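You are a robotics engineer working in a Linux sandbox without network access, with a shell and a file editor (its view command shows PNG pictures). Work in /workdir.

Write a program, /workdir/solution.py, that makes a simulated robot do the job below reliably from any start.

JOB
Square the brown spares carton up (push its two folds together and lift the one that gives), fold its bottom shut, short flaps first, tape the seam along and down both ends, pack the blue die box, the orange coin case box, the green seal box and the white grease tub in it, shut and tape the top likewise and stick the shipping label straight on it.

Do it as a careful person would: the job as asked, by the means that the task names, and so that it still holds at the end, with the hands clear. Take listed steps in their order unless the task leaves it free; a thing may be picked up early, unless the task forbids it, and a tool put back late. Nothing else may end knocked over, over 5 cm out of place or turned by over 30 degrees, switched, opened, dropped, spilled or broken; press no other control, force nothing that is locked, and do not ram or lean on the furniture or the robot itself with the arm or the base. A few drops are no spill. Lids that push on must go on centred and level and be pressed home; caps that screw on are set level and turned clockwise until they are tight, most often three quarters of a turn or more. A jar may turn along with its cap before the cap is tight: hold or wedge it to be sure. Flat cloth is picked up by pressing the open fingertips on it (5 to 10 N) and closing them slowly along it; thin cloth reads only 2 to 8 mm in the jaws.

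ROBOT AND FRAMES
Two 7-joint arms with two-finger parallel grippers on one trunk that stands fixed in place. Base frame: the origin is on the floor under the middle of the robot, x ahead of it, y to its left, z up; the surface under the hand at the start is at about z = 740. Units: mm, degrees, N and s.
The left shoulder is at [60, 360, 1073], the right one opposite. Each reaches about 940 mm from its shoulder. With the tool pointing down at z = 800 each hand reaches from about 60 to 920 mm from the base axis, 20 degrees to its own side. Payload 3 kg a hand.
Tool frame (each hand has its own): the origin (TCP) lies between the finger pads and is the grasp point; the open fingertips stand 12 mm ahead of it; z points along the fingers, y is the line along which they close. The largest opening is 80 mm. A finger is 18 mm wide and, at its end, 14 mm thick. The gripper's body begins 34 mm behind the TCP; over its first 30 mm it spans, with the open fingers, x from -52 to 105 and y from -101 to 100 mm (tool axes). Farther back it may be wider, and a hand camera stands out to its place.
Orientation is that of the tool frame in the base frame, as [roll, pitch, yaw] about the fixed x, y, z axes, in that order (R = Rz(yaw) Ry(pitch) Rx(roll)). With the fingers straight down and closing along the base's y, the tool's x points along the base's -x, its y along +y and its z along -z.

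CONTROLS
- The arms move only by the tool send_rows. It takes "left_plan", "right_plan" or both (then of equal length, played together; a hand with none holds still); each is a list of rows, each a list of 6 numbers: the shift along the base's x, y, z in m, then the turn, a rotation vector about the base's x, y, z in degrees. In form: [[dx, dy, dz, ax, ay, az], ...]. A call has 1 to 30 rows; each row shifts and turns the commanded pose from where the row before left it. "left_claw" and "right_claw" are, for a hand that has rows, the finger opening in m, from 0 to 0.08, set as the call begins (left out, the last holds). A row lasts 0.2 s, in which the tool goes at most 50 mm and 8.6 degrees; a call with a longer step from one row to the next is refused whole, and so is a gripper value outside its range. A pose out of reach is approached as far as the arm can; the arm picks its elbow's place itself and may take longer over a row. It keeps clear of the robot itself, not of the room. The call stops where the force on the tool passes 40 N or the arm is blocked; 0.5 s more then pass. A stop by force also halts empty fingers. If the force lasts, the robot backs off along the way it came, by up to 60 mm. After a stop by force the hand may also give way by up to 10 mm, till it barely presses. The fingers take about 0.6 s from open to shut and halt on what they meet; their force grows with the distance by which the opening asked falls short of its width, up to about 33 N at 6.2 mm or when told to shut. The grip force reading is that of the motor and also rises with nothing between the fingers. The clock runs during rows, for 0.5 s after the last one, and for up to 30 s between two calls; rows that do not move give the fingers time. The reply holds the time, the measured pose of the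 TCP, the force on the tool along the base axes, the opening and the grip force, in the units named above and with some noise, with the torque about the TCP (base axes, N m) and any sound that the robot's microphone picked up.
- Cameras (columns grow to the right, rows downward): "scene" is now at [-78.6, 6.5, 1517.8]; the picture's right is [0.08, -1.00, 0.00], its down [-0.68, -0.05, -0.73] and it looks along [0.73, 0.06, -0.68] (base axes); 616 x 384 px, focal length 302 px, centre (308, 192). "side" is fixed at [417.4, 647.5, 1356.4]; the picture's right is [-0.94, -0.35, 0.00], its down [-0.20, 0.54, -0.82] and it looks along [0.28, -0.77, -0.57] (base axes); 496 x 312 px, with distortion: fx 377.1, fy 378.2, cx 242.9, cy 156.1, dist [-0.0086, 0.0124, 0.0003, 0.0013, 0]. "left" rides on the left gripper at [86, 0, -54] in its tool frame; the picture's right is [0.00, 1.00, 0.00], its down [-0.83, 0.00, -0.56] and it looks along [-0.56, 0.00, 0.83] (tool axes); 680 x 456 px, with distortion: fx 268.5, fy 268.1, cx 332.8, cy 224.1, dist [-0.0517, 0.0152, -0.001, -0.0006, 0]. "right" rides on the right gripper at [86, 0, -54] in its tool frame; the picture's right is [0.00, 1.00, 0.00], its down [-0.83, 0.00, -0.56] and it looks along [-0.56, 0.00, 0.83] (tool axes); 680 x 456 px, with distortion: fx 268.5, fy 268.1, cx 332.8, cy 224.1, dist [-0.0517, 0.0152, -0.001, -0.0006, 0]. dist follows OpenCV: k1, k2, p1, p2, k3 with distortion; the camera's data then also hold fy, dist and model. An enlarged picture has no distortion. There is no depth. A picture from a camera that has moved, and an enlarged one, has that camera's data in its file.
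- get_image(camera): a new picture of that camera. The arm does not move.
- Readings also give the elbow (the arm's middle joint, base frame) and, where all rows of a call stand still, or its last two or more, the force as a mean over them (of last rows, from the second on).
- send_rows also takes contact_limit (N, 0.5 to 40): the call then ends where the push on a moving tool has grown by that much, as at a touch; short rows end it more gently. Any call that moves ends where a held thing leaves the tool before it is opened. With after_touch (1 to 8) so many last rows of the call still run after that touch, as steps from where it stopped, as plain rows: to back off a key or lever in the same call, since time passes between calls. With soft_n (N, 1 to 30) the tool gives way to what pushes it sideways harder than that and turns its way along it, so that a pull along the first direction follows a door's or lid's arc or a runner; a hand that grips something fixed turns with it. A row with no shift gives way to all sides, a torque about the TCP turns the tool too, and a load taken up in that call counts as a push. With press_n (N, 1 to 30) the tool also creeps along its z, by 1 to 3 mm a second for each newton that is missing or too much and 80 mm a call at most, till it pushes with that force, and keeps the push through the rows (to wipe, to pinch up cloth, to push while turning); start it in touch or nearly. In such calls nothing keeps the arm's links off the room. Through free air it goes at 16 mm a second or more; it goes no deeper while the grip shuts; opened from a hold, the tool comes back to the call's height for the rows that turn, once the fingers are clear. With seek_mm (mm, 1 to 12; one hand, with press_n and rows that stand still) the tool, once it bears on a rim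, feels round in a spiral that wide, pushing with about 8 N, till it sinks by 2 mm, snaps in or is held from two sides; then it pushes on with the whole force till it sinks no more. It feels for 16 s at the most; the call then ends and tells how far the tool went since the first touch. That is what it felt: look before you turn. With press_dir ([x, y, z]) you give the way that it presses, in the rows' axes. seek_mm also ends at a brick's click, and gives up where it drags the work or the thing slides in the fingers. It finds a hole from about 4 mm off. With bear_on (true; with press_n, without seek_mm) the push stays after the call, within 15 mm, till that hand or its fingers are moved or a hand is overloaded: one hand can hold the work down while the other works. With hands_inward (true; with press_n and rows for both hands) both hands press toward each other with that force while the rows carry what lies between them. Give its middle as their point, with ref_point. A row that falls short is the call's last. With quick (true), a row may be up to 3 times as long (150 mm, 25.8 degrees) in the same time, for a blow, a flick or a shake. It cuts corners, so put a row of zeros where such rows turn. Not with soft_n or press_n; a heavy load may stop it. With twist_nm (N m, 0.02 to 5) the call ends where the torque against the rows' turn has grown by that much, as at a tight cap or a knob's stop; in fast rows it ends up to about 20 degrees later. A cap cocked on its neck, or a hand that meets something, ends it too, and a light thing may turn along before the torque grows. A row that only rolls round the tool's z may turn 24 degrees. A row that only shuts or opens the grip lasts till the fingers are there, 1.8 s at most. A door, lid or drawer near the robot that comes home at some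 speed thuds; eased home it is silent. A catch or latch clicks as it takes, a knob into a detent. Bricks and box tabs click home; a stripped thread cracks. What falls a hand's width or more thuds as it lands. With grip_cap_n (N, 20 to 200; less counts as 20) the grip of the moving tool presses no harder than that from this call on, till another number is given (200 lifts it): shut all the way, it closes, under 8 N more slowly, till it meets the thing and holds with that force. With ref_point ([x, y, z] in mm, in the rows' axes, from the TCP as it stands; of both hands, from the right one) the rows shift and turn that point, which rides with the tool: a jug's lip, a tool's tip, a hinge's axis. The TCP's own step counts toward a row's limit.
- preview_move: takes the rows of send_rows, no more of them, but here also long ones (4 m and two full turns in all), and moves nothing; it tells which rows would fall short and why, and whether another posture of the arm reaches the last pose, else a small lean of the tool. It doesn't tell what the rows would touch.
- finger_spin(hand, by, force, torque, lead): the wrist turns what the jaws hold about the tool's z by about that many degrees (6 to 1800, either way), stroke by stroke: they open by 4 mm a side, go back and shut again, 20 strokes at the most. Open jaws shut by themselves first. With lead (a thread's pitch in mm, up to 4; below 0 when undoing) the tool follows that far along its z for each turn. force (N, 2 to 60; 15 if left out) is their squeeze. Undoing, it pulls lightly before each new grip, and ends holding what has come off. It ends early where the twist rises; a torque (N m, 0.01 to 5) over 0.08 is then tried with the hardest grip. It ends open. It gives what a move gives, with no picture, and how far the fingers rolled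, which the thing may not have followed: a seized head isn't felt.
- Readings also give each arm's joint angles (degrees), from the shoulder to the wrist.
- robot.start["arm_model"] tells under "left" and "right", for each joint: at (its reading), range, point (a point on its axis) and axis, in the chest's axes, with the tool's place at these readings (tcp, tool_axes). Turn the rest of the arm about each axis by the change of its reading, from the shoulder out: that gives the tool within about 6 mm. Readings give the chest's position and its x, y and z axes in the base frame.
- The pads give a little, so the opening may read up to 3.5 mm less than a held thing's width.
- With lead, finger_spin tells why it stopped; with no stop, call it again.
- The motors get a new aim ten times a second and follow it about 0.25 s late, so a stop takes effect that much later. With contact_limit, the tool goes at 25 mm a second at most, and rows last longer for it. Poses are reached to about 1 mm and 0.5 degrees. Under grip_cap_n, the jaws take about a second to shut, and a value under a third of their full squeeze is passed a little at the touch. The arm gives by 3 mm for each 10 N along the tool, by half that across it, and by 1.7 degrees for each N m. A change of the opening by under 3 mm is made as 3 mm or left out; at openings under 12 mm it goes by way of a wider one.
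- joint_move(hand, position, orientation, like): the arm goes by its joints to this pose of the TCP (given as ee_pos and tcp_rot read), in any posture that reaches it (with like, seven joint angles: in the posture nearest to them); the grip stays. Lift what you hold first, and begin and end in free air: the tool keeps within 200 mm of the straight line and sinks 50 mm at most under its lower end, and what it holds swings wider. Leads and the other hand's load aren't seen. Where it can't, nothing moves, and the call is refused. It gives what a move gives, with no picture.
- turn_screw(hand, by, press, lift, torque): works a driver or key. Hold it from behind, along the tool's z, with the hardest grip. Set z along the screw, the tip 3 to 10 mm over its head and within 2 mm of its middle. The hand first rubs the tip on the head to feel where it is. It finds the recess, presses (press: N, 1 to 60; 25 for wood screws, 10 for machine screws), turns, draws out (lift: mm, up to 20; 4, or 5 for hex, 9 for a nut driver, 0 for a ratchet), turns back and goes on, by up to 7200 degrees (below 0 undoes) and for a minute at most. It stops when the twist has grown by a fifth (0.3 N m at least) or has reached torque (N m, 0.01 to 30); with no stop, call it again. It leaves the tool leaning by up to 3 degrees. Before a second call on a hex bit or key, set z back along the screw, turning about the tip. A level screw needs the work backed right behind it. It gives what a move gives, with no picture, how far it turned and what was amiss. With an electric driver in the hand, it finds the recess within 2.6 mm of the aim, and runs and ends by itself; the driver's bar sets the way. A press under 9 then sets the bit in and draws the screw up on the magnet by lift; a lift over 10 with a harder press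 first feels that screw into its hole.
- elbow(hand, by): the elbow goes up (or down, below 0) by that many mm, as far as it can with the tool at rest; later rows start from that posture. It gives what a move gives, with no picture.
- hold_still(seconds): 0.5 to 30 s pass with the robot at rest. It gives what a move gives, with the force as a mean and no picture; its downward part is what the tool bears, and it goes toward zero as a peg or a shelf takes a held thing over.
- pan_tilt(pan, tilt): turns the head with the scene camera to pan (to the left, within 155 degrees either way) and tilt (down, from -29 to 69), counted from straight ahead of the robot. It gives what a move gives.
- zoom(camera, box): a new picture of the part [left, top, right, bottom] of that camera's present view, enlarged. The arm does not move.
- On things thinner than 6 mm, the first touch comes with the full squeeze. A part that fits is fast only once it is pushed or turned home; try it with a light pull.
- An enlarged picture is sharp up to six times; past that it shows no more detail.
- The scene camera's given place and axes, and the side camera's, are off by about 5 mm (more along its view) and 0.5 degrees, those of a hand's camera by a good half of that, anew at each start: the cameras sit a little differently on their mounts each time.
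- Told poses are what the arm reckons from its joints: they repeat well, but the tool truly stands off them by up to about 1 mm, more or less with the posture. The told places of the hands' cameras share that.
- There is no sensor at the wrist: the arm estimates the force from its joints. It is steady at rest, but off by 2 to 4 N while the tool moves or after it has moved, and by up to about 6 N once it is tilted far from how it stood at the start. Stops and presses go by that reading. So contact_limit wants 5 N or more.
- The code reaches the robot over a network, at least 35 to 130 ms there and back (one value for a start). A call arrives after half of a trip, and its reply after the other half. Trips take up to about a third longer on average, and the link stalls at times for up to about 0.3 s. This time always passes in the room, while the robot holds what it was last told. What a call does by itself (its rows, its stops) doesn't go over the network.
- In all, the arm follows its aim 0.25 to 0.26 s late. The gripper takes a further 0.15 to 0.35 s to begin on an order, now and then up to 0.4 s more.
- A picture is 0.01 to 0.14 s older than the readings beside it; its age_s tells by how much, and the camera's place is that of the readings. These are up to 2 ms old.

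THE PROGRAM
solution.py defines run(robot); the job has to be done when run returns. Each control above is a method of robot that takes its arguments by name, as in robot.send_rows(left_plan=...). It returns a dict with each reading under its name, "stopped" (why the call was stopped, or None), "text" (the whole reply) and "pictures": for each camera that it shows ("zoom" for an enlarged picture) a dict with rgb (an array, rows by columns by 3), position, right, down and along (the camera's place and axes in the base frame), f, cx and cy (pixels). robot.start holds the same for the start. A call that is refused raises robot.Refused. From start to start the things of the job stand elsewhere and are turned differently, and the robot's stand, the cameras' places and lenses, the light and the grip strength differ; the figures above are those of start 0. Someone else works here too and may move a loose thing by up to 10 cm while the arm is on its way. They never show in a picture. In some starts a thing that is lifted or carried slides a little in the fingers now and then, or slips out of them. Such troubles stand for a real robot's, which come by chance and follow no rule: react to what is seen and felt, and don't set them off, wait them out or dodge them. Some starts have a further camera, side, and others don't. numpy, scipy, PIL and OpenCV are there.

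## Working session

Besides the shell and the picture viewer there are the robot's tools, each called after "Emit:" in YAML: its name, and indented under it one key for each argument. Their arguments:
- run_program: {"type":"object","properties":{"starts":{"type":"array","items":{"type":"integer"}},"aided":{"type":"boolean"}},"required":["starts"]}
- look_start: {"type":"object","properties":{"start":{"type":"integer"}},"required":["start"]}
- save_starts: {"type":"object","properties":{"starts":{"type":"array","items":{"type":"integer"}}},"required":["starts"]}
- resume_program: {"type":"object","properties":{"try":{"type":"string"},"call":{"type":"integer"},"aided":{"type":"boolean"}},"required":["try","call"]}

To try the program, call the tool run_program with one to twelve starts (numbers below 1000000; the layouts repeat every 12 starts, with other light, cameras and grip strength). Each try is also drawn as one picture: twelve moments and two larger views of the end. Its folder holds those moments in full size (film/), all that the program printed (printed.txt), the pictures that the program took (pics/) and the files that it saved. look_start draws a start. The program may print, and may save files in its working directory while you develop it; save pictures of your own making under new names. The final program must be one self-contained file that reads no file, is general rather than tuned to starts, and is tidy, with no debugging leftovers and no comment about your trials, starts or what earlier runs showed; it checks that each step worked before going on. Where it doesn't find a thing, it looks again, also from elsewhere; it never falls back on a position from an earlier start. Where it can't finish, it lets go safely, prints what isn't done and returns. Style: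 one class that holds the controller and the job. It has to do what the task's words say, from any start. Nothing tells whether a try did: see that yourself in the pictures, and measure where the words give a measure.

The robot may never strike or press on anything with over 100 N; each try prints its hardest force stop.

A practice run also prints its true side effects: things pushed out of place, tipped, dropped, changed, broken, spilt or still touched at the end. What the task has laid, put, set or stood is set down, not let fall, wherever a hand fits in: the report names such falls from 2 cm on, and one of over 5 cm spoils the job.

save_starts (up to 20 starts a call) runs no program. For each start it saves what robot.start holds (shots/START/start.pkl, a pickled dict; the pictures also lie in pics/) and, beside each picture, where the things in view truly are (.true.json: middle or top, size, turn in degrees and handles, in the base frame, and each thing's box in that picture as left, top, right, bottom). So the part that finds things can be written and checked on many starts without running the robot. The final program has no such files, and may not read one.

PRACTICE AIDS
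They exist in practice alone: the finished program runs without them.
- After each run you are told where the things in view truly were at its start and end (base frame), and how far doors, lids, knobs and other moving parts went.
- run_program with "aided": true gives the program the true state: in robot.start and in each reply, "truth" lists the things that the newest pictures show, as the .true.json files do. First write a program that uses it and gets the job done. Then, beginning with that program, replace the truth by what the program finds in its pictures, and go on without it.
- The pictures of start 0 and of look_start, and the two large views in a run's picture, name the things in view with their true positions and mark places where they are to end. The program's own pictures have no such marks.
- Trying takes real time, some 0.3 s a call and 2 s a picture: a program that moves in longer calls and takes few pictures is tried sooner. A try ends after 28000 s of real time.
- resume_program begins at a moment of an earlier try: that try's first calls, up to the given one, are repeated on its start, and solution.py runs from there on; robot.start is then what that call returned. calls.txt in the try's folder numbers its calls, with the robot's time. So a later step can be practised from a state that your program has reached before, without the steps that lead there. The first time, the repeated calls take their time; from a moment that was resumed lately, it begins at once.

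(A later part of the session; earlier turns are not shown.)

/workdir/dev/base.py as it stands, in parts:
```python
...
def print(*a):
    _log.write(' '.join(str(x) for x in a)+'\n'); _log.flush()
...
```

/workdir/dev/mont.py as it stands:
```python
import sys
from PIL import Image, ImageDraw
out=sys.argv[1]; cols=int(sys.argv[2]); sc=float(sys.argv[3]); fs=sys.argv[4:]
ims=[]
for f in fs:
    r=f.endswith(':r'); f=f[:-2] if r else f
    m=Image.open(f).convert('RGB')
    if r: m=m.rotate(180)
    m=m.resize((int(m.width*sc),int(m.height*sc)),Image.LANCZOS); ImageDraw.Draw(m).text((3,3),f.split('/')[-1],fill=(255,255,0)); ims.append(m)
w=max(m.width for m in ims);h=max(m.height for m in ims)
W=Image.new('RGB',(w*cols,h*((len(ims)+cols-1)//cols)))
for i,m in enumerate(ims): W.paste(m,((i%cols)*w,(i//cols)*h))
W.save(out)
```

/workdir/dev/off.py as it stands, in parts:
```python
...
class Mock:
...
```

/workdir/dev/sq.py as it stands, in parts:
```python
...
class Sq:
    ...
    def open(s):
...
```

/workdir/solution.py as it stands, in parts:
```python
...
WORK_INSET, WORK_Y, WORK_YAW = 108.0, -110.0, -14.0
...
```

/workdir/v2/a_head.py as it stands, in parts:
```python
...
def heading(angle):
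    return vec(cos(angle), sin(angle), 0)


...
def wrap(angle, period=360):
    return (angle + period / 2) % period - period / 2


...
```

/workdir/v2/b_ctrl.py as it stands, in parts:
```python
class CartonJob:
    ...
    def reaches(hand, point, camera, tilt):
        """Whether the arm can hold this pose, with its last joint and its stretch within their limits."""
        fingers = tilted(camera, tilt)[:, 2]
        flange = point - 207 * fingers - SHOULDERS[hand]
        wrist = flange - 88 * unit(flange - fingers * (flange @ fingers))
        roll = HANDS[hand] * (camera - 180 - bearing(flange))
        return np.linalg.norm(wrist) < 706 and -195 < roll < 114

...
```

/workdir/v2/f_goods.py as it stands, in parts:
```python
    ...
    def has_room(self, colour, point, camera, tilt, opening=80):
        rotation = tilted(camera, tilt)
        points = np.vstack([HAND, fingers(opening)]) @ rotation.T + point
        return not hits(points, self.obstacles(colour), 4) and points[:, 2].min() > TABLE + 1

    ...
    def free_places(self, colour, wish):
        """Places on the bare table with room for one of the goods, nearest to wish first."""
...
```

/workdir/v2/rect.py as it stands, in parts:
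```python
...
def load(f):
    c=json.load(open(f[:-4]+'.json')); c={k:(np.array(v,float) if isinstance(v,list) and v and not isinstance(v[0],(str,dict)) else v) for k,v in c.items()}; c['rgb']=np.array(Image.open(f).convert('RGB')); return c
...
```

```bash
cd /workdir/v2; cat f_goods.py g_label.py truth.py x9.py x10.py
```

```text
    # ------------------------------------------------------------------ goods

    def goods_in(self, view, colour, within):
        """One of the goods on the table: its point, yaw and size as it lies, or None."""
        length, width, height = GOODS[colour]
        sizes = [(length, width, height), (length, height, width), (width, height, length)]
        yaws = range(-90, 90, 15)
        if colour == 'red':
            found = self.search([view], colour, [colour], [LID], [0], 500, within, 0.78)
            if not found:
                sizes = sizes[:2]
                found = self.search([view], colour, [colour, 'white'], TUBS, range(-180, 180, 20), 100, within, 0.5)
        else:
            found = self.search([view], colour, [colour, 'white'], [box(size) for size in sizes], yaws, 400, within)
        if found:
            index, x, y, yaw = found
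            return SimpleNamespace(point=vec(x, y, TABLE), yaw=yaw, size=sizes[index], flat=index == 0,
                                   round=colour == 'red' and index == 0)

    def see_goods(self, colour, spots=None, hand='left'):
        """Finds one of the goods, near where it was last if it has been seen before."""
        last = self.goods.get(colour)

        def within(point):
            near = np.linalg.norm((point - last.point)[:2]) < 260 if last else -300 < point[1] < 420
            return self.on_table(point) and near

        if spots is None:
            above = vec(min(last.point[0] - 30, 690), last.point[1], TABLE + 230)
            spots = [None, above, above + vec(-50, 80, 60), above + vec(10, -80, 60)]
        self.goods[colour] = self.find(NAMES[colour], hand, spots, lambda view: self.goods_in(view, colour, within))
        return self.goods[colour]

    def obstacles(self, but=None):
        """The feeder, the leaflet, the carton and the other goods, as blocks on the table."""
        fold, way = self.label
        things = [SimpleNamespace(point=at_height(fold + 34 * way, TABLE), yaw=bearing(way), size=(146, 122, 76)),
                  SimpleNamespace(point=vec(self.edge + 520, -180, TABLE), yaw=0, size=(200, 600, 270))]
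        if self.carton_block:
            offset, size = self.carton_block
            things.append(SimpleNamespace(point=self.mid + offset * self.along, yaw=self.yaw, size=size))
        return things + [thing for colour, thing in self.goods.items() if colour != but]

    def has_room(self, colour, point, camera, tilt, opening=80):
        rotation = tilted(camera, tilt)
        points = np.vstack([HAND, fingers(opening)]) @ rotation.T + point
        return not hits(points, self.obstacles(colour), 4) and points[:, 2].min() > TABLE + 1

    def pick(self, hand, colour, plan):
        """Looks from above, takes one of the goods by the grasp that plan makes of it, and returns that grasp.

        Returns None, with the hand empty and raised, if there is no grasp or it has failed.
        """
        for _ in range(4):
            grasp = plan(self.goods[colour])
            if grasp is None:
                return None
            above = grasp.point + 85 * Z
            if np.linalg.norm(above - self.aim[hand][0]) < 8 and abs(wrap(grasp.camera - self.camera_heading(hand))) < 8:
                break
            self.rise(hand, TABLE + 150)
            self.swing(hand, at_height(above, max(above[2], TABLE + 150)), grasp.camera, grasp.tilt, claw=80)
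            self.go(hand, (above, None), rest=2)
            self.see_goods(colour, hand=hand)
        else:
            return None
        self.go(hand, (grasp.point + 42 * Z, tilted(grasp.camera, grasp.tilt), 20), claw=grasp.opening)
        self.go(hand, (grasp.point, None, 5), contact_limit=12, rest=1)
        if np.linalg.norm(self.pose(hand)[0] - grasp.point) < 6 and abs(self.grip(hand, 0, grip_cap_n=200) - grasp.width) < 5:
            self.load = hand, colour
            return grasp
        self.grip(hand, 80)
        self.rise(hand, TABLE + 150)
        self.see_goods(colour, hand=hand)
        return None

    def rise(self, hand, z):
        point = self.aim[hand][0]
        return point[2] >= z or self.go(hand, (point + min(20, z - point[2]) * Z, None, 10), (at_height(point, z), None))

    def lower(self, hand, point, opening):
        """Lowers what the hand holds till it rests, at point or up to 22 mm above it, and lets go."""
        self.go(hand, (point + 24 * Z, None, 15))
        self.go(hand, (point - 4 * Z, None, 3), contact_limit=7, rest=1)
        self.grip(hand, opening)
        self.load = None

    def lost(self, hand, colour):
        """Whether what the hand held has slipped out; if so, it is taken to lie below the hand."""
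        if self.opening(hand) > 20 and not self.dropped:
            return False
        self.load, self.dropped = None, False
        self.goods[colour].point = at_height(self.pose(hand)[0], TABLE)
        self.grip(hand, 80)
        return True

    def free_places(self, colour, wish):
        """Places on the bare table with room for one of the goods, nearest to wish first."""
        bare = evidence(self.overview, 'table')
        others = self.obstacles(colour)
        places = block(self.edge + vec(85, 60, 120, 160), np.arange(60, 620, 10), (TABLE,))
        for place in sorted(places, key=lambda p: np.linalg.norm((p - wish) * (1.5, 1, 0))):
            area = cloud((-42, 42), (-38, 38), (1, 1)) + place
            clutter = place[1] > 380 and np.mean(sample(self.overview, bare, area) < 0) > 0.3
            if (wish[1] < PARKING_FROM or place[1] >= PARKING_FROM) and not clutter and not hits(area, others, 0):
                yield place

    def parking_grasp(self, hand, colour, thing, wish):
        """The easiest way for a hand to take one of the goods and to stand it near wish, turned for packing."""
        length, width, height = thing.size
        square = WORK_YAW - 90 if not PACKING[colour][0] else WORK_YAW
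        if thing.round:
            grips = [(0, camera, width, 180) for camera in range(-60, 300, 15)]
        else:
            grips = [(abs(skew) + 25 * (side % 2), thing.yaw + 90 * side + skew, thing.size[1 - side % 2], square + 90 * side)
                     for side in range(-3, 6) for skew in (0, -18, 18) if side % 2 == 0 or length < 72 and not skew]
        options = [(cost + 1.2 * tilt + 0.15 * abs(camera - 190), camera, tilt, across, ending)
                   for cost, camera, across, ending in grips for tilt in (0, 15, 30, 45)]
        places = list(itertools.islice(self.free_places(colour, wish), 40))[::4]
        for _, camera, tilt, across, ending in sorted(options):
            point = thing.point + max(height - 16, 17.5 + 3 * (tilt > 0)) * Z
            opening = min(80, across + 26)
            if not (self.reaches(hand, point, camera, tilt) and self.has_room(colour, point, camera, tilt, opening)):
                continue
            endings = [camera, 180, 90, 0] if thing.round else sorted(ending + 180 * np.arange(-3, 4), key=lambda e: abs(e - camera))
            for place, end in itertools.product(places, endings):
                goal = at_height(place, point[2])
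                if self.reaches(hand, goal, end, tilt) and self.has_room(colour, goal, end, tilt, min(80, across + 14)):
                    return SimpleNamespace(point=point, camera=camera, tilt=tilt, width=across, opening=opening, goal=goal, end=end)
        return None

    def carry_height(self, colour, grasp):
        """The least lift at which the hand and its load pass over everything on the way."""
        load = cloud((-45, 45), (-45, 45), (0, 0))
        for lift in (30, 58, 95):
            for share in np.linspace(0, 1, 14):
                point = grasp.point + (grasp.goal - grasp.point) * share + lift * Z
                camera = grasp.camera + (grasp.end - grasp.camera) * share
                points = np.vstack([HAND @ tilted(camera, grasp.tilt).T + point, load + at_height(point, TABLE + lift - 8)])
                if hits(points, self.obstacles(colour), 6):
                    break
            else:
                break
        return lift

    def shift_goods(self, hand, colour, wish):
        """Stands one of the goods near wish; returns False if this hand has no way to take it."""
        def plan(thing):
            return self.parking_grasp(hand, colour, thing, wish)

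        if plan(self.goods[colour]) is None:
            return False
        grasp = self.pick(hand, colour, plan)
        if grasp:
            lift = self.carry_height(colour, grasp) * Z
            if self.rise(hand, (grasp.point + lift)[2]) or not self.dropped:
                self.swing(hand, grasp.goal + lift, grasp.end, grasp.tilt, step=35)
            if not self.lost(hand, colour):
                self.lower(hand, grasp.goal, min(80, grasp.width + 14))
                self.goods[colour].point = at_height(grasp.goal, TABLE)
            self.go(hand, (self.aim[hand][0] + 30 * Z, None, 15), (at_height(self.aim[hand][0], TABLE + 150), None), rest=2)
            self.see_goods(colour, hand=hand)
        return True

    def clear_goods(self):
        """Stands the goods in a row on the left, out of the way of the hands that work on the carton."""
        for _ in range(14):
            waiting = sorted((colour for colour, thing in self.goods.items() if thing.point[1] < PARKING_FROM - 15),
                             key=lambda colour: -self.goods[colour].point[1])
            if not waiting:
                return self.swing('left', vec(560, 300, TABLE + 300), 180)
            if any(self.shift_goods('left', colour, vec(self.edge + 85, PARKING[colour], TABLE)) for colour in waiting):
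                continue
            self.swing('left', vec(560, 420, TABLE + 300), 180)
            self.need(any(self.shift_goods('right', colour, vec(self.edge + 85, 90, TABLE)) for colour in waiting),
                      'neither hand can take the ' + NAMES[waiting[0]])
            self.swing('right', vec(600, -400, TABLE + 300), 180)
        raise RuntimeError('the goods cannot be moved aside')

    def packing_grasp(self, colour, thing):
        """The grasp that packing needs, with the camera on the right, or None if the thing does not allow it."""
        long_side, tilt, _, off, depth, _ = PACKING[colour]
        ideal = 270 + WORK_YAW
        camera = ideal if thing.round else ideal + wrap(thing.yaw + 90 * long_side - ideal, 180)
        point = thing.point + (thing.size[2] - depth) * Z + off * heading(camera)
        if thing.size[2] < 52 and self.reaches('left', point, camera, tilt) and self.has_room(colour, point, camera, tilt):
            return SimpleNamespace(point=point, camera=camera, tilt=tilt, width=thing.size[0 if long_side else 1], opening=80)

    def in_carton(self, view, colour):
        """Where one of the goods lies in the carton (along the seam, to the left of it), or None."""
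        base = self.packed_height.get(PACKING[colour][5], 0)
        z = FLOOR + base + GOODS[colour][2]
        for point in blobs(view, evidence(view, colour), z, 250):
            u, v = (point - self.mid) @ self.along, (point - self.mid) @ self.across
            if abs(u) < LENGTH / 2 + 20 and abs(v) < WIDTH / 2 + 25:
                return u, v
        return None

    def pack_one(self, colour):
        """Lays one of the goods in its place in the carton; returns whether it is seen to be in there."""
        _, tilt, slot, off, depth, below = PACKING[colour]
        if self.packing_grasp(colour, self.goods[colour]) is None:
            self.need(self.shift_goods('left', colour, vec(self.edge + 85, 400, TABLE)), 'cannot take the ' + NAMES[colour])
            return False
        grasp = self.pick('left', colour, lambda thing: self.packing_grasp(colour, thing))
        if grasp is None:
            return False
        height = self.goods[colour].size[2]
        goal = at_height(self.mid + (slot - off) * self.across, FLOOR + self.packed_height.get(below, 0) + height - depth)
        level = RIM_UPRIGHT + FLAP + 30
        rotation = tilted(270 + self.yaw, tilt)
        self.go('left', (grasp.point + 20 * Z, None, 10), (grasp.point + 65 * Z, None),
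                (at_height(self.mid + 230 * self.across, level), rotation), (at_height(goal, level), None), step=35, rest=1)
        if not self.lost('left', colour):
            self.go('left', (at_height(goal, level - 35), None, 15))
            self.go('left', (goal + 24 * Z, None, 5), contact_limit=9)
            if not self.lost('left', colour):
                self.lower('left', goal, min(80, grasp.width + 14))
            self.go('left', (at_height(self.aim['left'][0], level - 40), None, 12))
        self.go('left', (at_height(self.aim['left'][0], level + 40), None))
        self.go('left', (at_height(self.mid + 25 * self.across, level + 40), rotation), claw=80, rest=2)
        if self.in_carton(self.look('left'), colour) is None:
            self.see_goods(colour)
            return False
        self.packed_height[colour] = height
        del self.goods[colour]
        return True

    def pack(self):
        for colour in PACKING:
            for _ in range(6):
                if self.pack_one(colour):
                    break
            else:
                raise RuntimeError(f'the {NAMES[colour]} does not get into the carton')
            self.shift('left', 330 * self.across)
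    # ------------------------------------------------------------------ label

    def push_aside(self):
        """Slides the shut carton to the right, to give the hand room in front of the feeder."""
        rotation = frame(-sin(40) * self.across - cos(40) * Z, self.across)
        start = at_height(self.mid + self.across * (WIDTH / 2 + 32), TABLE + 60)
        finish = at_height(vec(self.edge + WORK_INSET + 5, WORK_Y - 110, 0) + self.across * (WIDTH / 2 + 17), start[2])
        self.go('left', (start + 130 * Z, rotation), (start, None, 25), (start - 15 * self.across, None, 5),
                (finish, None, 14), (finish + 30 * self.across + 20 * Z, None, 20),
                (finish + 60 * self.across + 150 * Z, None), claw=80)

    @staticmethod
    def label_pose(fold, way, tilt, skew, back=0.0):
        """The hand's pose when the label's stiff end rises by tilt from the line at fold."""
        slope = way * cos(tilt) - Z * sin(tilt)
        side = np.cross(Z, way)
        rotation = frame(slope * cos(skew) + side * sin(skew), side)
        return fold - slope * 29 - rotation[:, 2] * back, rotation


_log=open('log.txt','w')
def say(*a):
    _log.write(' '.join(str(x) for x in a)+'\n'); _log.flush()
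np.set_printoptions(precision=1,suppress=True,linewidth=200)
KNOWN=('time:','chest','head pan','left joints allow','right joints allow','stops so far','heard')+tuple(h+k for h in('left_','right_') for k in('ee_pos','tcp_rot','ft_force','moment','grip_width','grasp_force','joint angles','elbow:','mean force'))
import sys
class Dev(CartonJob):
    loud=True
    def __init__(s,robot):
        s.T={}; s.n=0; s.cams={}; super().__init__(robot); s.take(robot.start)
    def take(s,d):
        for c,p in (d.get('pictures') or {}).items(): s.cams[c]=p
        for x in d.get('truth') or []: s.T[x['name'].replace('brown spares ','')]=dict(x,t=s.n)
    def call(s,name,**kw):
        s.n+=1; d=super().call(name,**kw); s.take(d)
        if name not in('get_image','zoom','preview_move'):
            odd=[l for l in d['text'].split('\n') if not l.startswith(KNOWN)]
            if odd or d['stopped']: say('   !!',s.n,str(odd or d['stopped'])[:200])
        return d
    def move(s,paths,**kw):
        k=len(s.heard); ok=super().move(paths,**kw)
        if s.loud or not ok:
            f=sys._getframe(1)
            while f.f_code.co_name in('go','shift','grip'): f=f.f_back
            o=[]
            for h in paths:
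                e=s.pose(h)[0]-s.aim[h][0]; o.append(f"{h[0]}{s.pose(h)[0].round().astype(int)}"+(f" e{e}" if np.abs(e).max()>2 else '')+(f" F{s.force(h).round().astype(int)}" if np.abs(s.force(h)).max()>3.5 else '')+f" w{s.opening(h):.0f}")
            say(f"#{s.n} {s.state['time']:.0f}s {f.f_code.co_name[:12]}",*o,s.heard[k:].replace('heard: ',''))
        return ok
    def q(s,*hs):
        for h in hs or HANDS: say('   q',h,np.round(s.state[h+'_joint angles']).astype(int))
    def pic(s,c='scene'): return s.call('get_image',camera=c)['pictures'][c]
    def peek(s,c,P,r):
        if c in HANDS:
            p,R=s.pose(c); A=R@np.column_stack([[0,1,0],[-.828,0,-.561],[-.561,0,.828]]); k=dict(position=p+R@vec(86,0,-54),right=A[:,0],down=A[:,1],along=A[:,2],f=268.5,cx=332.8,cy=224.1); W,H=680,456
        else:
            k=s.cams.get(c) or s.pic(c); H,W=k['rgb'].shape[:2]
        d=np.array(P,float)-k['position']; z=d@k['along']; u=k['cx']+k['f']*(d@k['right'])/z; v=k['cy']+k['f']*(d@k['down'])/z
        half=min(W/2,k['f']*r/z); hh=half*H/W; u=np.clip(u,half,W-half); v=np.clip(v,hh,H-hh)
        return s.call('zoom',camera=c,box=[int(u-half),int(v-hh),int(u+half),int(v+hh)])
    def tell(s):
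        t=s.T.get('carton',{}); say('   carton',t.get('centre'),'yaw',t.get('yaw'),'tilt',t.get('tilt'),t.get('t'),'|',' '.join(f"{''.join(w[0] for w in n.split()[1:])}={x['now']:.0f}"+('' if x['t']>=s.n-1 else '?') for n,x in sorted(s.T.items(),key=lambda kv:kv[0].split()[::-1]) if 'now' in x and abs(x['now'])>1.5 and n!='carton back wall'))
    def true_flat(s):
        s.pic(); s.tell(); t=s.T['carton']; s.mid=at_height(t['centre'],TABLE); s.yaw=t['yaw']
    def true_standing(s,near):
        s.pic(); s.tell(); T={n:x for n,x in s.T.items() if x['t']==s.n}; t=s.T['carton']
        s.yaw=near+wrap(t['yaw']-near,180); f=at_height(t['centre'],TABLE)
        s.mid=f+s.across*76.7
        b=[x['pivot'] for n,x in T.items() if n.startswith('carton back') and 'flap' in n]
        if b: s.mid=s.mid+s.along*((at_height(b[0],TABLE)-f)@s.along)/2
        say('   mid',s.mid,s.yaw)
    def see_gun(s):
        s.T.pop('red tape gun',None)
        for p in ((720,-540,900),(790,-540,930),(640,-560,960),(560,-600,1080)):
            s.go('right',(vec(*p),DOWN),claw=80); s.pic('right')
            if 'red tape gun' not in s.T: s.pic()
            if 'red tape gun' in s.T: break
        t=s.T['red tape gun']; return vec(*t['handles'][0]),t['yaw']
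    def feel_gun(j):
        j.pic('right'); t=j.T.get('red tape gun'); p,R=j.pose('right'); h=R.T@(vec(*t['handles'][0])-p); c=R.T@(vec(*t['centre'])-p)
        j.gun_droop=np.degrees(np.arctan2(c[2]-h[2],h[0]-c[0])); j.gun_shift=(h-turn(Y,j.gun_droop)@vec(GUN_GRIP,0,0))*vec(1,0,1); say('   gun droop %.1f'%j.gun_droop,j.gun_shift,t['t']==j.n)
def label(j,top):
    j.pic(); t=j.T['shipping label']; a=heading(t['yaw']+90); fold=vec(*t['centre'])-19*a; L=j.label_pose
    skew=max(0,bearing(fold-vec(60,360,0))+30-bearing(a)); say('skew',skew)
    def lab(P=None):
        j.peek('scene',j.pose('left')[0]+a*45 if P is None else P,130); t=j.T['shipping label']; d=vec(*t['centre'])-j.mid; say('    label u %.0f v %.0f'%(d@j.along,d@j.across),t['yaw']+90-j.yaw,t['tilt'],t['foot_top_z'],t['t']==j.n)
    j.go('left',L(fold-a*40+Z*90,a,32,skew),L(fold-a*35,a,32,skew),(*L(fold,a,32,skew),6),claw=60); j.q('left'); j.grip('left',0); lab()
    j.go('left',L(fold-a*15+Z*5,a,32,skew),L(fold-a*70+Z*25,a,32,skew),step=6); j.go('left',L(fold-a*100+Z*(top-815+110),a,32,skew),step=25); lab()
    u=j.along; F=at_height(j.mid+j.across*37-u*19,top)
    j.go('left',L(F+u*29+Z*100,u,35,skew),step=25,rest=3); j.q('left'); lab(F)
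    for du,dz,tl in ((29,64,35),(27,56,35),(17,45,38),(8,30,44),(2,14,50),(0,2,53)):
        j.go('left',L(F+u*du+Z*dz,u,tl,skew),step=4,spin=3,rest=1); lab(F)
    j.grip('left',14); lab(F)
    for b in (12,30,60): j.go('left',L(F+Z*2,u,53,skew,b),step=4,rest=1); lab(F)
    j.home('left'); lab(F); j.true_standing(-14)
def run(robot):
    j=Dev(robot); j.edge=535; j.mid=vec(644.1,-112.2,740); j.yaw=-14; top=RIM_UPRIGHT+BOARD
    g=j.take_gun(); j.lay_tape(top); j.q('right'); j.put_gun_back(g); j.home('left','right'); j.true_standing(-14); j.peek('scene',j.mid+60*Z-110*j.along,120)
    j.go('right',(vec(830,-260,930),frame(-Z+.3*X,-Y))); j.peek('right',j.mid+60*Z+110*j.along,130); j.home('right')
    j.push_aside(); j.home('left'); j.true_standing(-14); label(j,top)
def run(robot):
    j=Dev(robot); j.edge=535; j.mid=vec(644.1,-112.2,740); j.yaw=-14; top=RIM_UPRIGHT+BOARD
    g=j.take_gun(); end, radius = LENGTH / 2 + BOARD, ROLLER_RADIUS
    j.roll(top, (end + 35, 70, 90)); j.settle('right'); j.feel_gun(); j.loud=False
    def R(*st,**k):
        j.heard=''; j.roll(top,*st,**k); say(st[-1],j.force('right'),j.heard.replace('heard: ',''))
    R((end + 26, 20, 90), (end + 24, -76, 90), step=20)
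    R((end + radius - 8, -76, 90), step=2.5)
    for z in range(-70,-20,6): R((end + radius - 8, z, 90), step=3)
    R((end+24,-22,90),step=3); R((end+60,0,90),step=6); R((end+60,100,90),step=20); R((end+60,200,90),step=20)
    R((end + 26, 20, 90), (end + 24, -40, 90), step=20)
    R((end + radius - 8, -40, 90), step=2.5)
    for z in list(range(-46,-72,-6))+list(range(-64,-20,6)): R((end + radius - 8, z, 90), step=3)
```

```bash
cd /workdir; ls; ls dev; cat dev/off.py dev/t3.py dev/pr; ls runs 2>/dev/null | tail -5; nproc
```

```text
dev
pics
runs
shots
solution.py
start0
v2
base.py
base0.py
col.py
col2.py
e1.py
e2.py
e3.py
fing.py
flap.py
gun.py
k0.py
k1.py
k2.py
k3.py
k4.py
k5.py
kin.py
mk
mont.py
off.py
pr
sq.py
t1.py
t2.py
t3.py
top.py
turn.py
yaw.py
zm
zr
import sys,glob,json,pickle,time,numpy as np,cv2
src=''.join(open(f).read() for p in 'abcdefg' for f in sorted(glob.glob(f'/workdir/v2/{p}_*.py')))
exec(src)
np.set_printoptions(precision=1,suppress=True,linewidth=200)
class Mock:
    def __init__(s,k):
        s.start=pickle.load(open(f'/workdir/shots/{k}/start.pkl','rb')); s.T={}
        for f in glob.glob(f'/workdir/shots/{k}/pics/*.true.json'):
            for t in json.load(open(f))['things']: s.T[t['name']]=t
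    def get_image(s,camera): return dict(s.start,text='')
def draw(view,shapes,rgb=None):
    im=np.clip(np.exp(np.dstack([view.light+view.red*2/3-view.blue/3,view.light-(view.red+view.blue)/3,view.light+view.blue*2/3-view.red/3]))*95-6,0,255).astype(np.uint8).copy()
    im[~view.open]//=2
    for p in shapes:
        cs,_=cv2.findContours(silhouette(view,p),cv2.RETR_LIST,cv2.CHAIN_APPROX_NONE); cv2.drawContours(im,cs,-1,(255,0,255),1)
    return im
from PIL import Image
def loadpic(f):
    c=json.load(open(f[:-4]+'.json')); c={k:(np.array(v,float) if isinstance(v,list) and v and not isinstance(v[0],(str,dict)) else v) for k,v in c.items()}; c['rgb']=np.array(Image.open(f).convert('RGB')); return c
CAM=np.column_stack([[0,1,0],[-.8278,0,-.561],[-.561,0,.8278]])
def view_from(j,f,w):
    hand='left' if 'left' in f.split('/')[-1] else 'right'; c=loadpic(f); R=np.column_stack([c['right'],c['down'],c['along']])@CAM.T
    st=dict(j.state,text='',pictures={hand:c}); st[hand+'_ee_pos']=c['position']-R@vec(86,0,-54); st[hand+'_tcp_rot']=Rotation.from_matrix(R).as_euler('xyz',degrees=True); st[hand+'_grip_width']=w
    old=j.robot.get_image; j.robot.get_image=lambda camera:st; v=j.look(hand); j.robot.get_image=old; return v
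def sheet(ims,cols,scale=1,out='/tmp/m.png'):
    ims=[cv2.resize(i,None,fx=scale,fy=scale,interpolation=cv2.INTER_AREA) for i in ims]; ims+=[ims[0]*0]*(-len(ims)%cols)
    Image.fromarray(np.vstack([np.hstack(ims[i:i+cols]) for i in range(0,len(ims),cols)])).save(out)
exec(open('/workdir/dev/off.py').read())
N={'blue':'blue die box','orange':'orange coin case box','green':'green seal box','red':'white grease tub'}
for k in range(12):
    r=Mock(k); j=CartonJob(r); j.calibrate('left',j.look('left')); j.calibrate('right',j.look('right')); j.edge=j.edge_in(j.look('right')); j.overview=j.look('left'); t0=time.time()
    t=r.T['shipping label']; w=heading(t['yaw']+90); j.label=vec(*t['centre'])-19*w,w
    f=j.search([j.look('right')],'card',['card'],[FLAT],range(-150,-29,10),20000,j.on_table,.6); j.mid=vec(f[1],f[2],740); j.yaw=f[3]; j.carton_block=75,(376,252,12)
    for c in GOODS:
        t=r.T.get(N[c])
        if t: j.goods[c]=SimpleNamespace(point=at_height(t['centre'],740),yaw=wrap(t['yaw'],180),size=GOODS[c],flat=True,round=c=='red')
    o=f"{k} edge {j.edge} "
    for _ in range(8):
        W=sorted((c for c,t in j.goods.items() if t.point[1]<305),key=lambda c:-j.goods[c].point[1]); g=None
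        for h in HANDS:
            for c in W:
                g=j.parking_grasp(h,c,j.goods[c],vec(j.edge+85,PARKING[c] if h=='left' else 90,740))
                if g: break
            if g: break
        if not g: break
        o+=f"| {h[0]}:{c[0]} {g.point[:2].astype(int)} c{g.camera:.0f} t{g.tilt} w{g.width:.0f}>{g.goal[:2].astype(int)} c{g.end:.0f} h{j.carry_height(c,g)} "
        T=j.goods[c]; T.point=at_height(g.goal,740); T.yaw=WORK_YAW-90*(not PACKING[c][0])
    j.carton_block=None; P=[]
    for c in PACKING:
        if c in j.goods: P.append(j.packing_grasp(c,j.goods[c]) is not None); del j.goods[c]
    print(o,'LEFT' if W else '',W,P,'%.1fs'%(time.time()-t0))
#!/bin/bash
R=${2:-$(ls -d /workdir/runs/*/ | tail -1)}
F=$(find $R -name log.txt | head -1)
head -${1:-200} $F | cut -c1-220
047_start0
048_start0
049_start0
050_start0
051_start0
2
```

```bash
cd /workdir; ls shots/0 shots/0/pics; cat shots/4/pics/000_scene.true.json | python3 -c "
import json,sys
d=json.load(sys.stdin)
for x in (d if isinstance(d,list) else d.get('things',d)): print(x)
"
```

```text
shots/0:
pics
start.pkl

shots/0/pics:
000_left.json
000_left.png
000_left.true.json
000_right.json
000_right.png
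000_right.true.json
000_scene.json
000_scene.png
000_scene.true.json
000_side.json
000_side.png
000_side.true.json
{'name': 'brown spares carton', 'centre': [740.0, -195.0, 742.0], 'size': [220.0, 101.0, 4.0], 'yaw': -90.0, 'tilt': 0, 'foot_top_z': [740.0, 743.0]}
{'name': 'blue die box', 'centre': [602.0, -34.0, 760.0], 'size': [70.0, 50.0, 40.0], 'yaw': -86.0, 'tilt': 0, 'foot_top_z': [740.0, 780.0], 'box': [315, 202, 332, 217]}
{'name': 'brown spares carton inside', 'top': [695.0, -195.0, 818.0], 'size': [208.0, 138.0], 'yaw': -90.0}
{'name': 'orange coin case box', 'centre': [739.0, 206.0, 757.0], 'size': [65.0, 50.0, 35.0], 'yaw': -27.0, 'tilt': 0, 'foot_top_z': [740.0, 775.0], 'box': [266, 180, 282, 196]}
{'name': 'green seal box', 'centre': [602.0, 131.0, 752.0], 'size': [75.0, 45.0, 25.0], 'yaw': 76.0, 'tilt': 0, 'foot_top_z': [740.0, 765.0], 'box': [276, 203, 296, 217]}
{'name': 'white grease tub', 'centre': [848.0, -49.0, 759.0], 'size': [48.0, 48.0, 38.0], 'yaw': -10.0, 'tilt': 0, 'foot_top_z': [740.0, 778.0], 'box': [321, 169, 330, 180]}
{'name': 'shipping label', 'centre': [845.0, 90.0, 815.0], 'size': [76.0, 114.0, 0.0], 'yaw': -90.0, 'tilt': 0, 'foot_top_z': [814.0, 816.0], 'box': [290, 159, 307, 173]}
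{'name': 'brown spares carton back bottom flap', 'centre': [651.0, -345.0, 751.0], 'handles': [[621.0, -381.0, 751.0]], 'moves': 'turns', 'axis': [0.0, -1.0, 0.0], 'pivot': [689.0, -345.0, 751.0], 'now': 0.0, 'shut_open': [90.0, 0.0], 'box': [366, 198, 417, 211]}
{'name': 'brown spares carton right bottom flap', 'centre': [655.0, -380.0, 744.0], 'handles': [[625.0, -356.0, 744.0]], 'moves': 'turns', 'axis': [0.0, 1.0, -0.03], 'pivot': [693.0, -380.0, 744.0], 'now': -0.0, 'shut_open': [90.0, 0.0]}
{'name': 'brown spares carton front bottom flap', 'centre': [651.0, -195.0, 742.0], 'handles': [[621.0, -159.0, 742.0]], 'moves': 'turns', 'axis': [0.0, 1.0, 0.0], 'pivot': [689.0, -195.0, 742.0], 'now': 0.0, 'shut_open': [90.0, 0.0], 'box': [334, 199, 383, 212]}
{'name': 'brown spares carton left bottom flap', 'centre': [655.0, -160.0, 748.0], 'handles': [[625.0, -184.0, 749.0]], 'moves': 'turns', 'axis': [0.0, -1.0, 0.03], 'pivot': [693.0, -160.0, 748.0], 'now': 0.0, 'shut_open': [90.0, 0.0], 'box': [334, 197, 367, 210]}
{'name': 'brown spares carton back wall', 'centre': [740.0, -345.0, 751.0], 'moves': 'turns', 'axis': [-1.0, 0.0, 0.0], 'pivot': [740.0, -455.0, 749.0], 'now': 178.0, 'shut_open': [90.0, 0.0], 'box': [362, 183, 413, 199]}
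{'name': 'brown spares carton right wall', 'centre': [740.0, -380.0, 744.0], 'moves': 'turns', 'axis': [-1.0, 0.0, 0.0], 'pivot': [740.0, -305.0, 743.0], 'now': 2.0, 'shut_open': [90.0, 0.0]}
{'name': 'brown spares carton left wall', 'centre': [740.0, -160.0, 748.0], 'moves': 'turns', 'axis': [-1.0, 0.0, 0.0], 'pivot': [740.0, -235.0, 749.0], 'now': 2.0, 'shut_open': [90.0, 0.0], 'box': [333, 184, 365, 197]}
{'name': 'label feeder', 'centre': [871.0, 90.0, 777.0], 'size': [120.0, 118.0, 75.0], 'yaw': -90.0, 'tilt': 0, 'foot_top_z': [740.0, 815.0], 'box': [286, 156, 311, 180]}
{'name': 'brown spares carton back top flap', 'centre': [829.0, -345.0, 751.0], 'handles': [[859.0, -345.0, 751.0]], 'moves': 'turns', 'axis': [0.0, 1.0, 0.0], 'pivot': [791.0, -345.0, 751.0], 'now': 0.0, 'shut_open': [90.0, 0.0], 'box': [361, 174, 386, 184]}
```

```bash
cd /workdir; rm -f /tmp/m.png; python3 dev/mont.py /tmp/m.png 2 1 shots/4/pics/000_left.png shots/6/pics/000_left.png shots/8/pics/000_left.png shots/10/pics/000_left.png; python3 dev/t3.py
```

```text
0 edge 551.0 | l:r [645 223] c195 t0 w48>[636 480] c195 h30 | l:b [618 131] c107 t0 w50>[636 400] c166 h30 | l:g [724 100] c157 t0 w45>[636 560] c76 h58 | l:o [624  32] c139 t0 w50>[636 320] c76 h58   [] [True, True, True, True] 0.5s
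1 edge 584.0 | l:o [800 133] c7 t30 w50>[669 320] c76 h95 | l:g [689  45] c238 t0 w45>[669 560] c256 h58 | l:b [766 -56] c-21 t15 w70>[669 400] c76 h58 | r:r [ 849 -109] c75 t45 w48>[704  70] c90 h95 | l:r [704  70] c195 t0 w48>[669 480] c90 h58   [] [True, True, True, True] 0.6s
2 edge 545.0 | l:o [741 237] c103 t0 w50>[630 320] c76 h30 | l:b [649 120] c111 t0 w50>[605 400] c166 h58 | l:r [729  45] c195 t0 w48>[630 480] c195 h58 | l:g [744 -63] c-34 t15 w45>[630 560] c76 h58   [] [True, True, True, True] 0.4s
3 edge 541.0 | l:g [591 237] c278 t0 w45>[626 560] c256 h30 | l:o [763 204] c168 t0 w50>[626 320] c256 h30 | l:b [672  71] c262 t0 w50>[601 400] c166 h58 | l:r [649 -78] c195 t0 w48>[626 480] c90 h58   [] [True, True, True, True] 0.4s
4 edge 535.0 | l:o [739 206] c153 t0 w50>[620 320] c76 h30 | l:g [602 131] c256 t0 w45>[620 560] c256 h58 | l:b [602 -34] c94 t0 w50>[595 400] c166 h58  LEFT ['red'] [True, True, True, False] 0.4s
5 edge 542.0 | l:o [785 179] c224 t0 w50>[627 320] c256 h30 | l:g [742  63] c106 t0 w45>[627 560] c76 h58 | l:b [637 -22] c210 t0 w50>[602 400] c166 h58 | l:r [761 -83] c15 t30 w48>[662 480] c180 h95   [] [True, True, True, True] 0.2s
6 edge 542.0 | l:g [618 190] c196 t0 w45>[627 560] c256 h30 | l:b [631  43] c98 t0 w50>[627 400] c166 h30  LEFT ['orange', 'red'] [True, False, True, False] 0.5s
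7 edge 546.0 | l:g [721 201] c268 t0 w45>[631 560] c256 h30 | l:o [638  75] c190 t0 w50>[631 320] c256 h30 | l:r [757  55] c15 t30 w48>[631 480] c90 h95 | l:b [628 -48] c146 t0 w50>[666 400] c166 h58   [] [True, True, True, True] 0.5s
8 edge 546.0 | l:o [696 220] c128 t0 w50>[631 320] c76 h30 | l:g [714  88] c169 t0 w45>[631 560] c256 h58 | l:b [684 -40] c199 t0 w50>[606 400] c166 h58  LEFT ['red'] [True, True, True, False] 0.4s
9 edge 543.0 | l:g [621 201] c269 t0 w45>[628 560] c256 h30 | l:o [723 165] c104 t0 w50>[628 320] c76 h30 | l:b [634  34] c90 t0 w50>[603 400] c166 h58 | l:r [714   0] c210 t0 w48>[628 480] c90 h58   [] [True, True, True, True] 0.5s
10 edge 546.0 | l:o [689 180] c169 t0 w50>[631 320] c256 h30 | l:b [727  30] c180 t0 w70>[631 400] c256 h58  LEFT ['green', 'red'] [True, True, False, False] 0.4s
11 edge 543.0 | l:b [618 262] c217 t0 w50>[628 400] c166 h30 | l:o [718 218] c106 t0 w50>[628 320] c76 h58 | l:r [720  54] c195 t0 w48>[628 480] c195 h58 | l:g [616  46] c121 t0 w45>[628 560] c76 h58   [] [True, True, True, True] 0.4s
```

View /tmp/m.png

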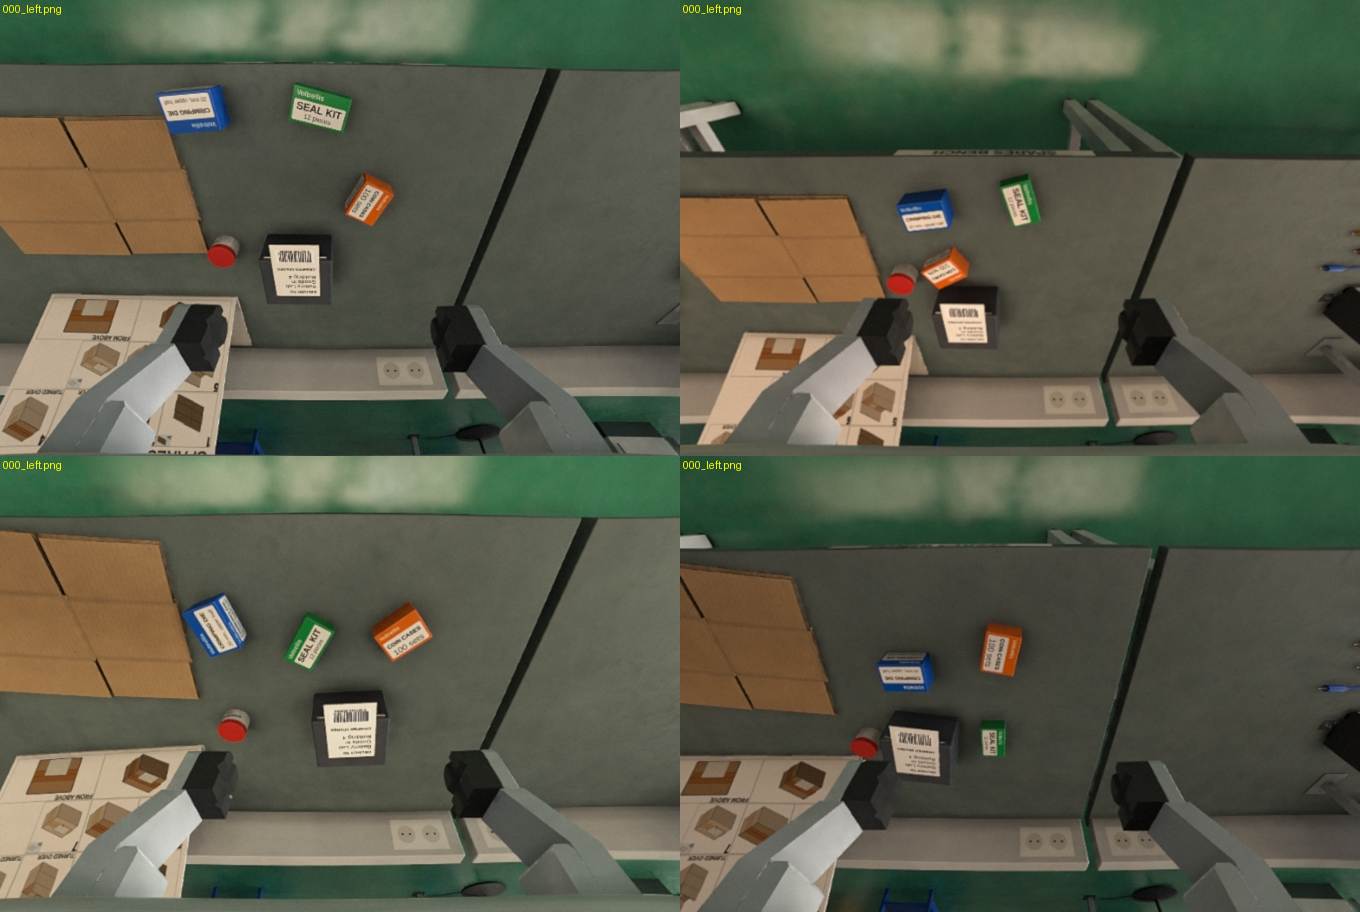

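```bash
cd /workdir; cat > dev/lay.py <<'E'
exec(open('/workdir/dev/off.py').read())
for k in range(12):
    r=Mock(k); o=f'{k} '
    for n in ('blue die box','orange coin case box','green seal box','white grease tub','label feeder','brown spares carton','red tape gun'):
        t=r.T.get(n)
        o+=f"{n.split()[0][:3]} "+(f"{int(t['centre'][0])},{int(t['centre'][1])},{int(t['yaw'])} | " if t else '- | ')
    print(o,[n for n in r.T if 'carton' not in n and n not in('blue die box','orange coin case box','green seal box','white grease tub','label feeder','brown spares carton','red tape gun','shipping label')])
E
python3 dev/lay.py
```

```text
0 blu 618,131,-73 | ora 624,32,-41 | gre 724,100,-23 | whi 645,223,169 | lab - | bro 731,-161,-105 | red - |  []
1 blu 766,-56,-111 | ora 800,133,7 | gre 689,45,58 | whi 849,-109,0 | lab 917,52,-94 | bro 779,-288,-108 | red - |  []
2 blu 649,120,111 | ora 741,237,103 | gre 744,-63,-52 | whi 729,45,-98 | lab 894,105,-67 | bro 744,-262,-77 | red - |  []
3 blu 672,71,82 | ora 763,204,-12 | gre 591,237,98 | whi 649,-78,80 | lab 880,-10,-70 | bro 774,-256,-112 | red - |  []
4 blu 602,-34,-86 | ora 739,206,-27 | gre 602,131,76 | whi 848,-49,-10 | lab 871,90,-90 | bro 740,-195,-90 | red - |  []
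5 blu 637,-22,30 | ora 785,179,-136 | gre 742,63,88 | whi 761,-83,-122 | lab - | bro - | red - |  []
6 blu 631,43,98 | ora 756,55,-59 | gre 618,190,16 | whi 783,-30,105 | lab - | bro 740,-195,-90 | red - |  []
7 blu 628,-48,-16 | ora 638,75,-170 | gre 721,201,88 | whi 757,55,48 | lab - | bro 697,-229,-100 | red - |  []
8 blu 684,-40,-161 | ora 696,220,128 | gre 714,88,151 | whi 877,-55,-67 | lab 864,152,-87 | bro 696,-210,-94 | red - |  []
9 blu 634,34,-90 | ora 723,165,104 | gre 621,201,89 | whi 714,0,-78 | lab - | bro 759,-205,-120 | red - |  []
10 blu 727,30,-90 | ora 689,180,-11 | gre 884,160,-2 | whi 891,-87,101 | lab - | bro 695,-227,-97 | red 756,-594,17 |  []
11 blu 618,262,-143 | ora 718,218,-74 | gre 616,46,-59 | whi 720,54,172 | lab 890,81,-63 | bro 719,-156,-82 | red - |  []
```

```bash
cd /workdir; python3 - <<'E'
s=open('v2/f_goods.py').read()
a=s.index("        length, width, height = thing.size\n        square"); b=s.index("    def carry_height")
s=s[:a]+'''        length, width, height = thing.size
        square = WORK_YAW - 90 if not PACKING[colour][0] else WORK_YAW
        if thing.round:
            grips = [(0, camera, width, width + 26, 0, None) for camera in range(-60, 405, 15)]
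        else:
            grips = [(abs(skew) + abs(off) + 25 * (side % 2), thing.yaw + 90 * side + skew, thing.size[1 - side % 2],
                      thing.size[1 - side % 2] + 26 + abs(skew), off, square + 90 * side)
                     for side in range(-3, 7) for skew in (0, -17, 17, -32, 32) for off in (0, -18, 18)
                     if side % 2 == 0 or length < 72 and not skew and not off]
        options = [(cost + 1.2 * tilt + 0.15 * abs(camera - 190), tilt, camera, *rest)
                   for cost, camera, *rest in grips for tilt in (0, 15, 30, 45)]
        places = list(itertools.islice(self.free_places(colour, wish), 60))[::4]
        for _, tilt, camera, across, opening, off, ending in sorted(options):
            middle = max(height - 16, 17.5 + 3 * (tilt > 0)) * Z
            point = thing.point + middle + off * heading(thing.yaw + wrap(camera - thing.yaw + 90, 360) // 180 * 180)
            opening = min(80, opening)
            if not (self.reaches(hand, point, camera, tilt) and self.has_room(colour, point, camera, tilt, opening)):
                continue
            endings = [camera, 180, 90, 0, 360] if thing.round else sorted(ending + 180 * np.arange(-4, 4), key=lambda e: abs(e - camera))
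            for place, end in itertools.product(places, endings):
                goal = place + middle + off * heading(end)
                if self.reaches(hand, goal, end, tilt) and self.has_room(colour, goal, end, tilt, min(80, across + 14)):
                    return SimpleNamespace(point=point, camera=camera, tilt=tilt, width=across, opening=opening, goal=goal, end=end)
        return None

'''+s[b:]
open('v2/f_goods.py','w').write(s)
E
python3 dev/t3.py
```

```text
0 edge 551.0 | l:r [645 223] c195 t0 w48>[636 480] c195 h30 | l:b [618 131] c107 t0 w50>[636 400] c166 h30 | l:g [724 100] c157 t0 w45>[636 560] c76 h58 | l:o [624  32] c139 t0 w50>[636 320] c76 h58   [] [True, True, True, True] 0.4s
1 edge 584.0 | l:o [782 130] c170 t0 w50>[664 302] c256 h30 | l:o [664 302] c256 t0 w50>[669 320] c256 h30 | l:g [689  45] c238 t0 w45>[669 560] c256 h58 | l:b [766 -56] c-21 t15 w70>[669 400] c76 h58 | r:r [ 849 -109] c375 t15 w48>[669  90] c375 h95 | l:r [669  90] c195 t0 w48>[669 480] c90 h58   [] [True, True, True, True] 0.5s
2 edge 545.0 | l:o [741 237] c103 t0 w50>[630 320] c76 h30 | l:b [649 120] c111 t0 w50>[605 400] c166 h58 | l:r [729  45] c195 t0 w48>[630 480] c195 h58 | l:g [744 -63] c-35 t15 w45>[630 560] c76 h58   [] [True, True, True, True] 0.5s
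3 edge 541.0 | l:g [591 237] c278 t0 w45>[626 560] c256 h30 | l:o [763 204] c168 t0 w50>[626 320] c256 h30 | l:b [672  71] c262 t0 w50>[601 400] c166 h58 | l:r [649 -78] c195 t0 w48>[626 480] c90 h58   [] [True, True, True, True] 0.3s
4 edge 535.0 | l:o [739 206] c153 t0 w50>[620 320] c76 h30 | l:g [602 131] c256 t0 w45>[620 560] c256 h58 | l:b [602 -34] c94 t0 w50>[595 400] c166 h58  LEFT ['red'] [True, True, True, False] 0.5s
5 edge 542.0 | l:o [785 179] c224 t0 w50>[627 320] c256 h30 | l:g [742  80] c268 t0 w45>[631 577] c256 h58 | l:b [637 -22] c210 t0 w50>[602 400] c166 h58 | l:r [761 -83] c15 t30 w48>[627 480] c180 h95   [] [True, True, True, True] 0.5s
6 edge 542.0 | l:g [618 190] c196 t0 w45>[627 560] c256 h30 | l:b [631  43] c98 t0 w50>[627 400] c166 h30 | r:r [783 -30] c90 t30 w48>[627  90] c360 h95 | l:r [627  90] c195 t0 w48>[627 480] c90 h58  LEFT ['orange'] [True, False, True, True] 0.9s
7 edge 546.0 | l:g [721 201] c268 t0 w45>[631 560] c256 h30 | l:o [638  75] c190 t0 w50>[631 320] c256 h30 | l:r [757  55] c15 t30 w48>[631 480] c90 h95 | l:b [610 -43] c164 t0 w50>[688 414] c166 h58   [] [True, True, True, True] 0.5s
8 edge 546.0 | l:o [696 220] c128 t0 w50>[631 320] c76 h30 | l:g [714  88] c168 t0 w45>[631 560] c256 h58 | l:b [684 -40] c199 t0 w50>[606 400] c166 h58 | r:r [877 -55] c360 t45 w48>[631  90] c360 h58 | l:r [631  90] c195 t0 w48>[631 480] c90 h58   [] [True, True, True, True] 0.5s
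9 edge 543.0 | l:g [621 201] c269 t0 w45>[628 560] c256 h30 | l:o [723 165] c104 t0 w50>[628 320] c76 h30 | l:b [634  34] c90 t0 w50>[603 400] c166 h58 | l:r [714   0] c210 t0 w48>[628 480] c90 h58   [] [True, True, True, True] 0.3s
10 edge 546.0 | l:o [689 180] c169 t0 w50>[631 320] c256 h30 | l:b [727  30] c180 t0 w70>[631 400] c256 h58  LEFT ['green', 'red'] [True, True, False, False] 0.6s
11 edge 543.0 | l:b [618 262] c217 t0 w50>[628 400] c166 h30 | l:o [718 218] c106 t0 w50>[628 320] c76 h58 | l:r [720  54] c195 t0 w48>[628 480] c195 h58 | l:g [616  46] c121 t0 w45>[628 560] c76 h58   [] [True, True, True, True] 0.4s
```

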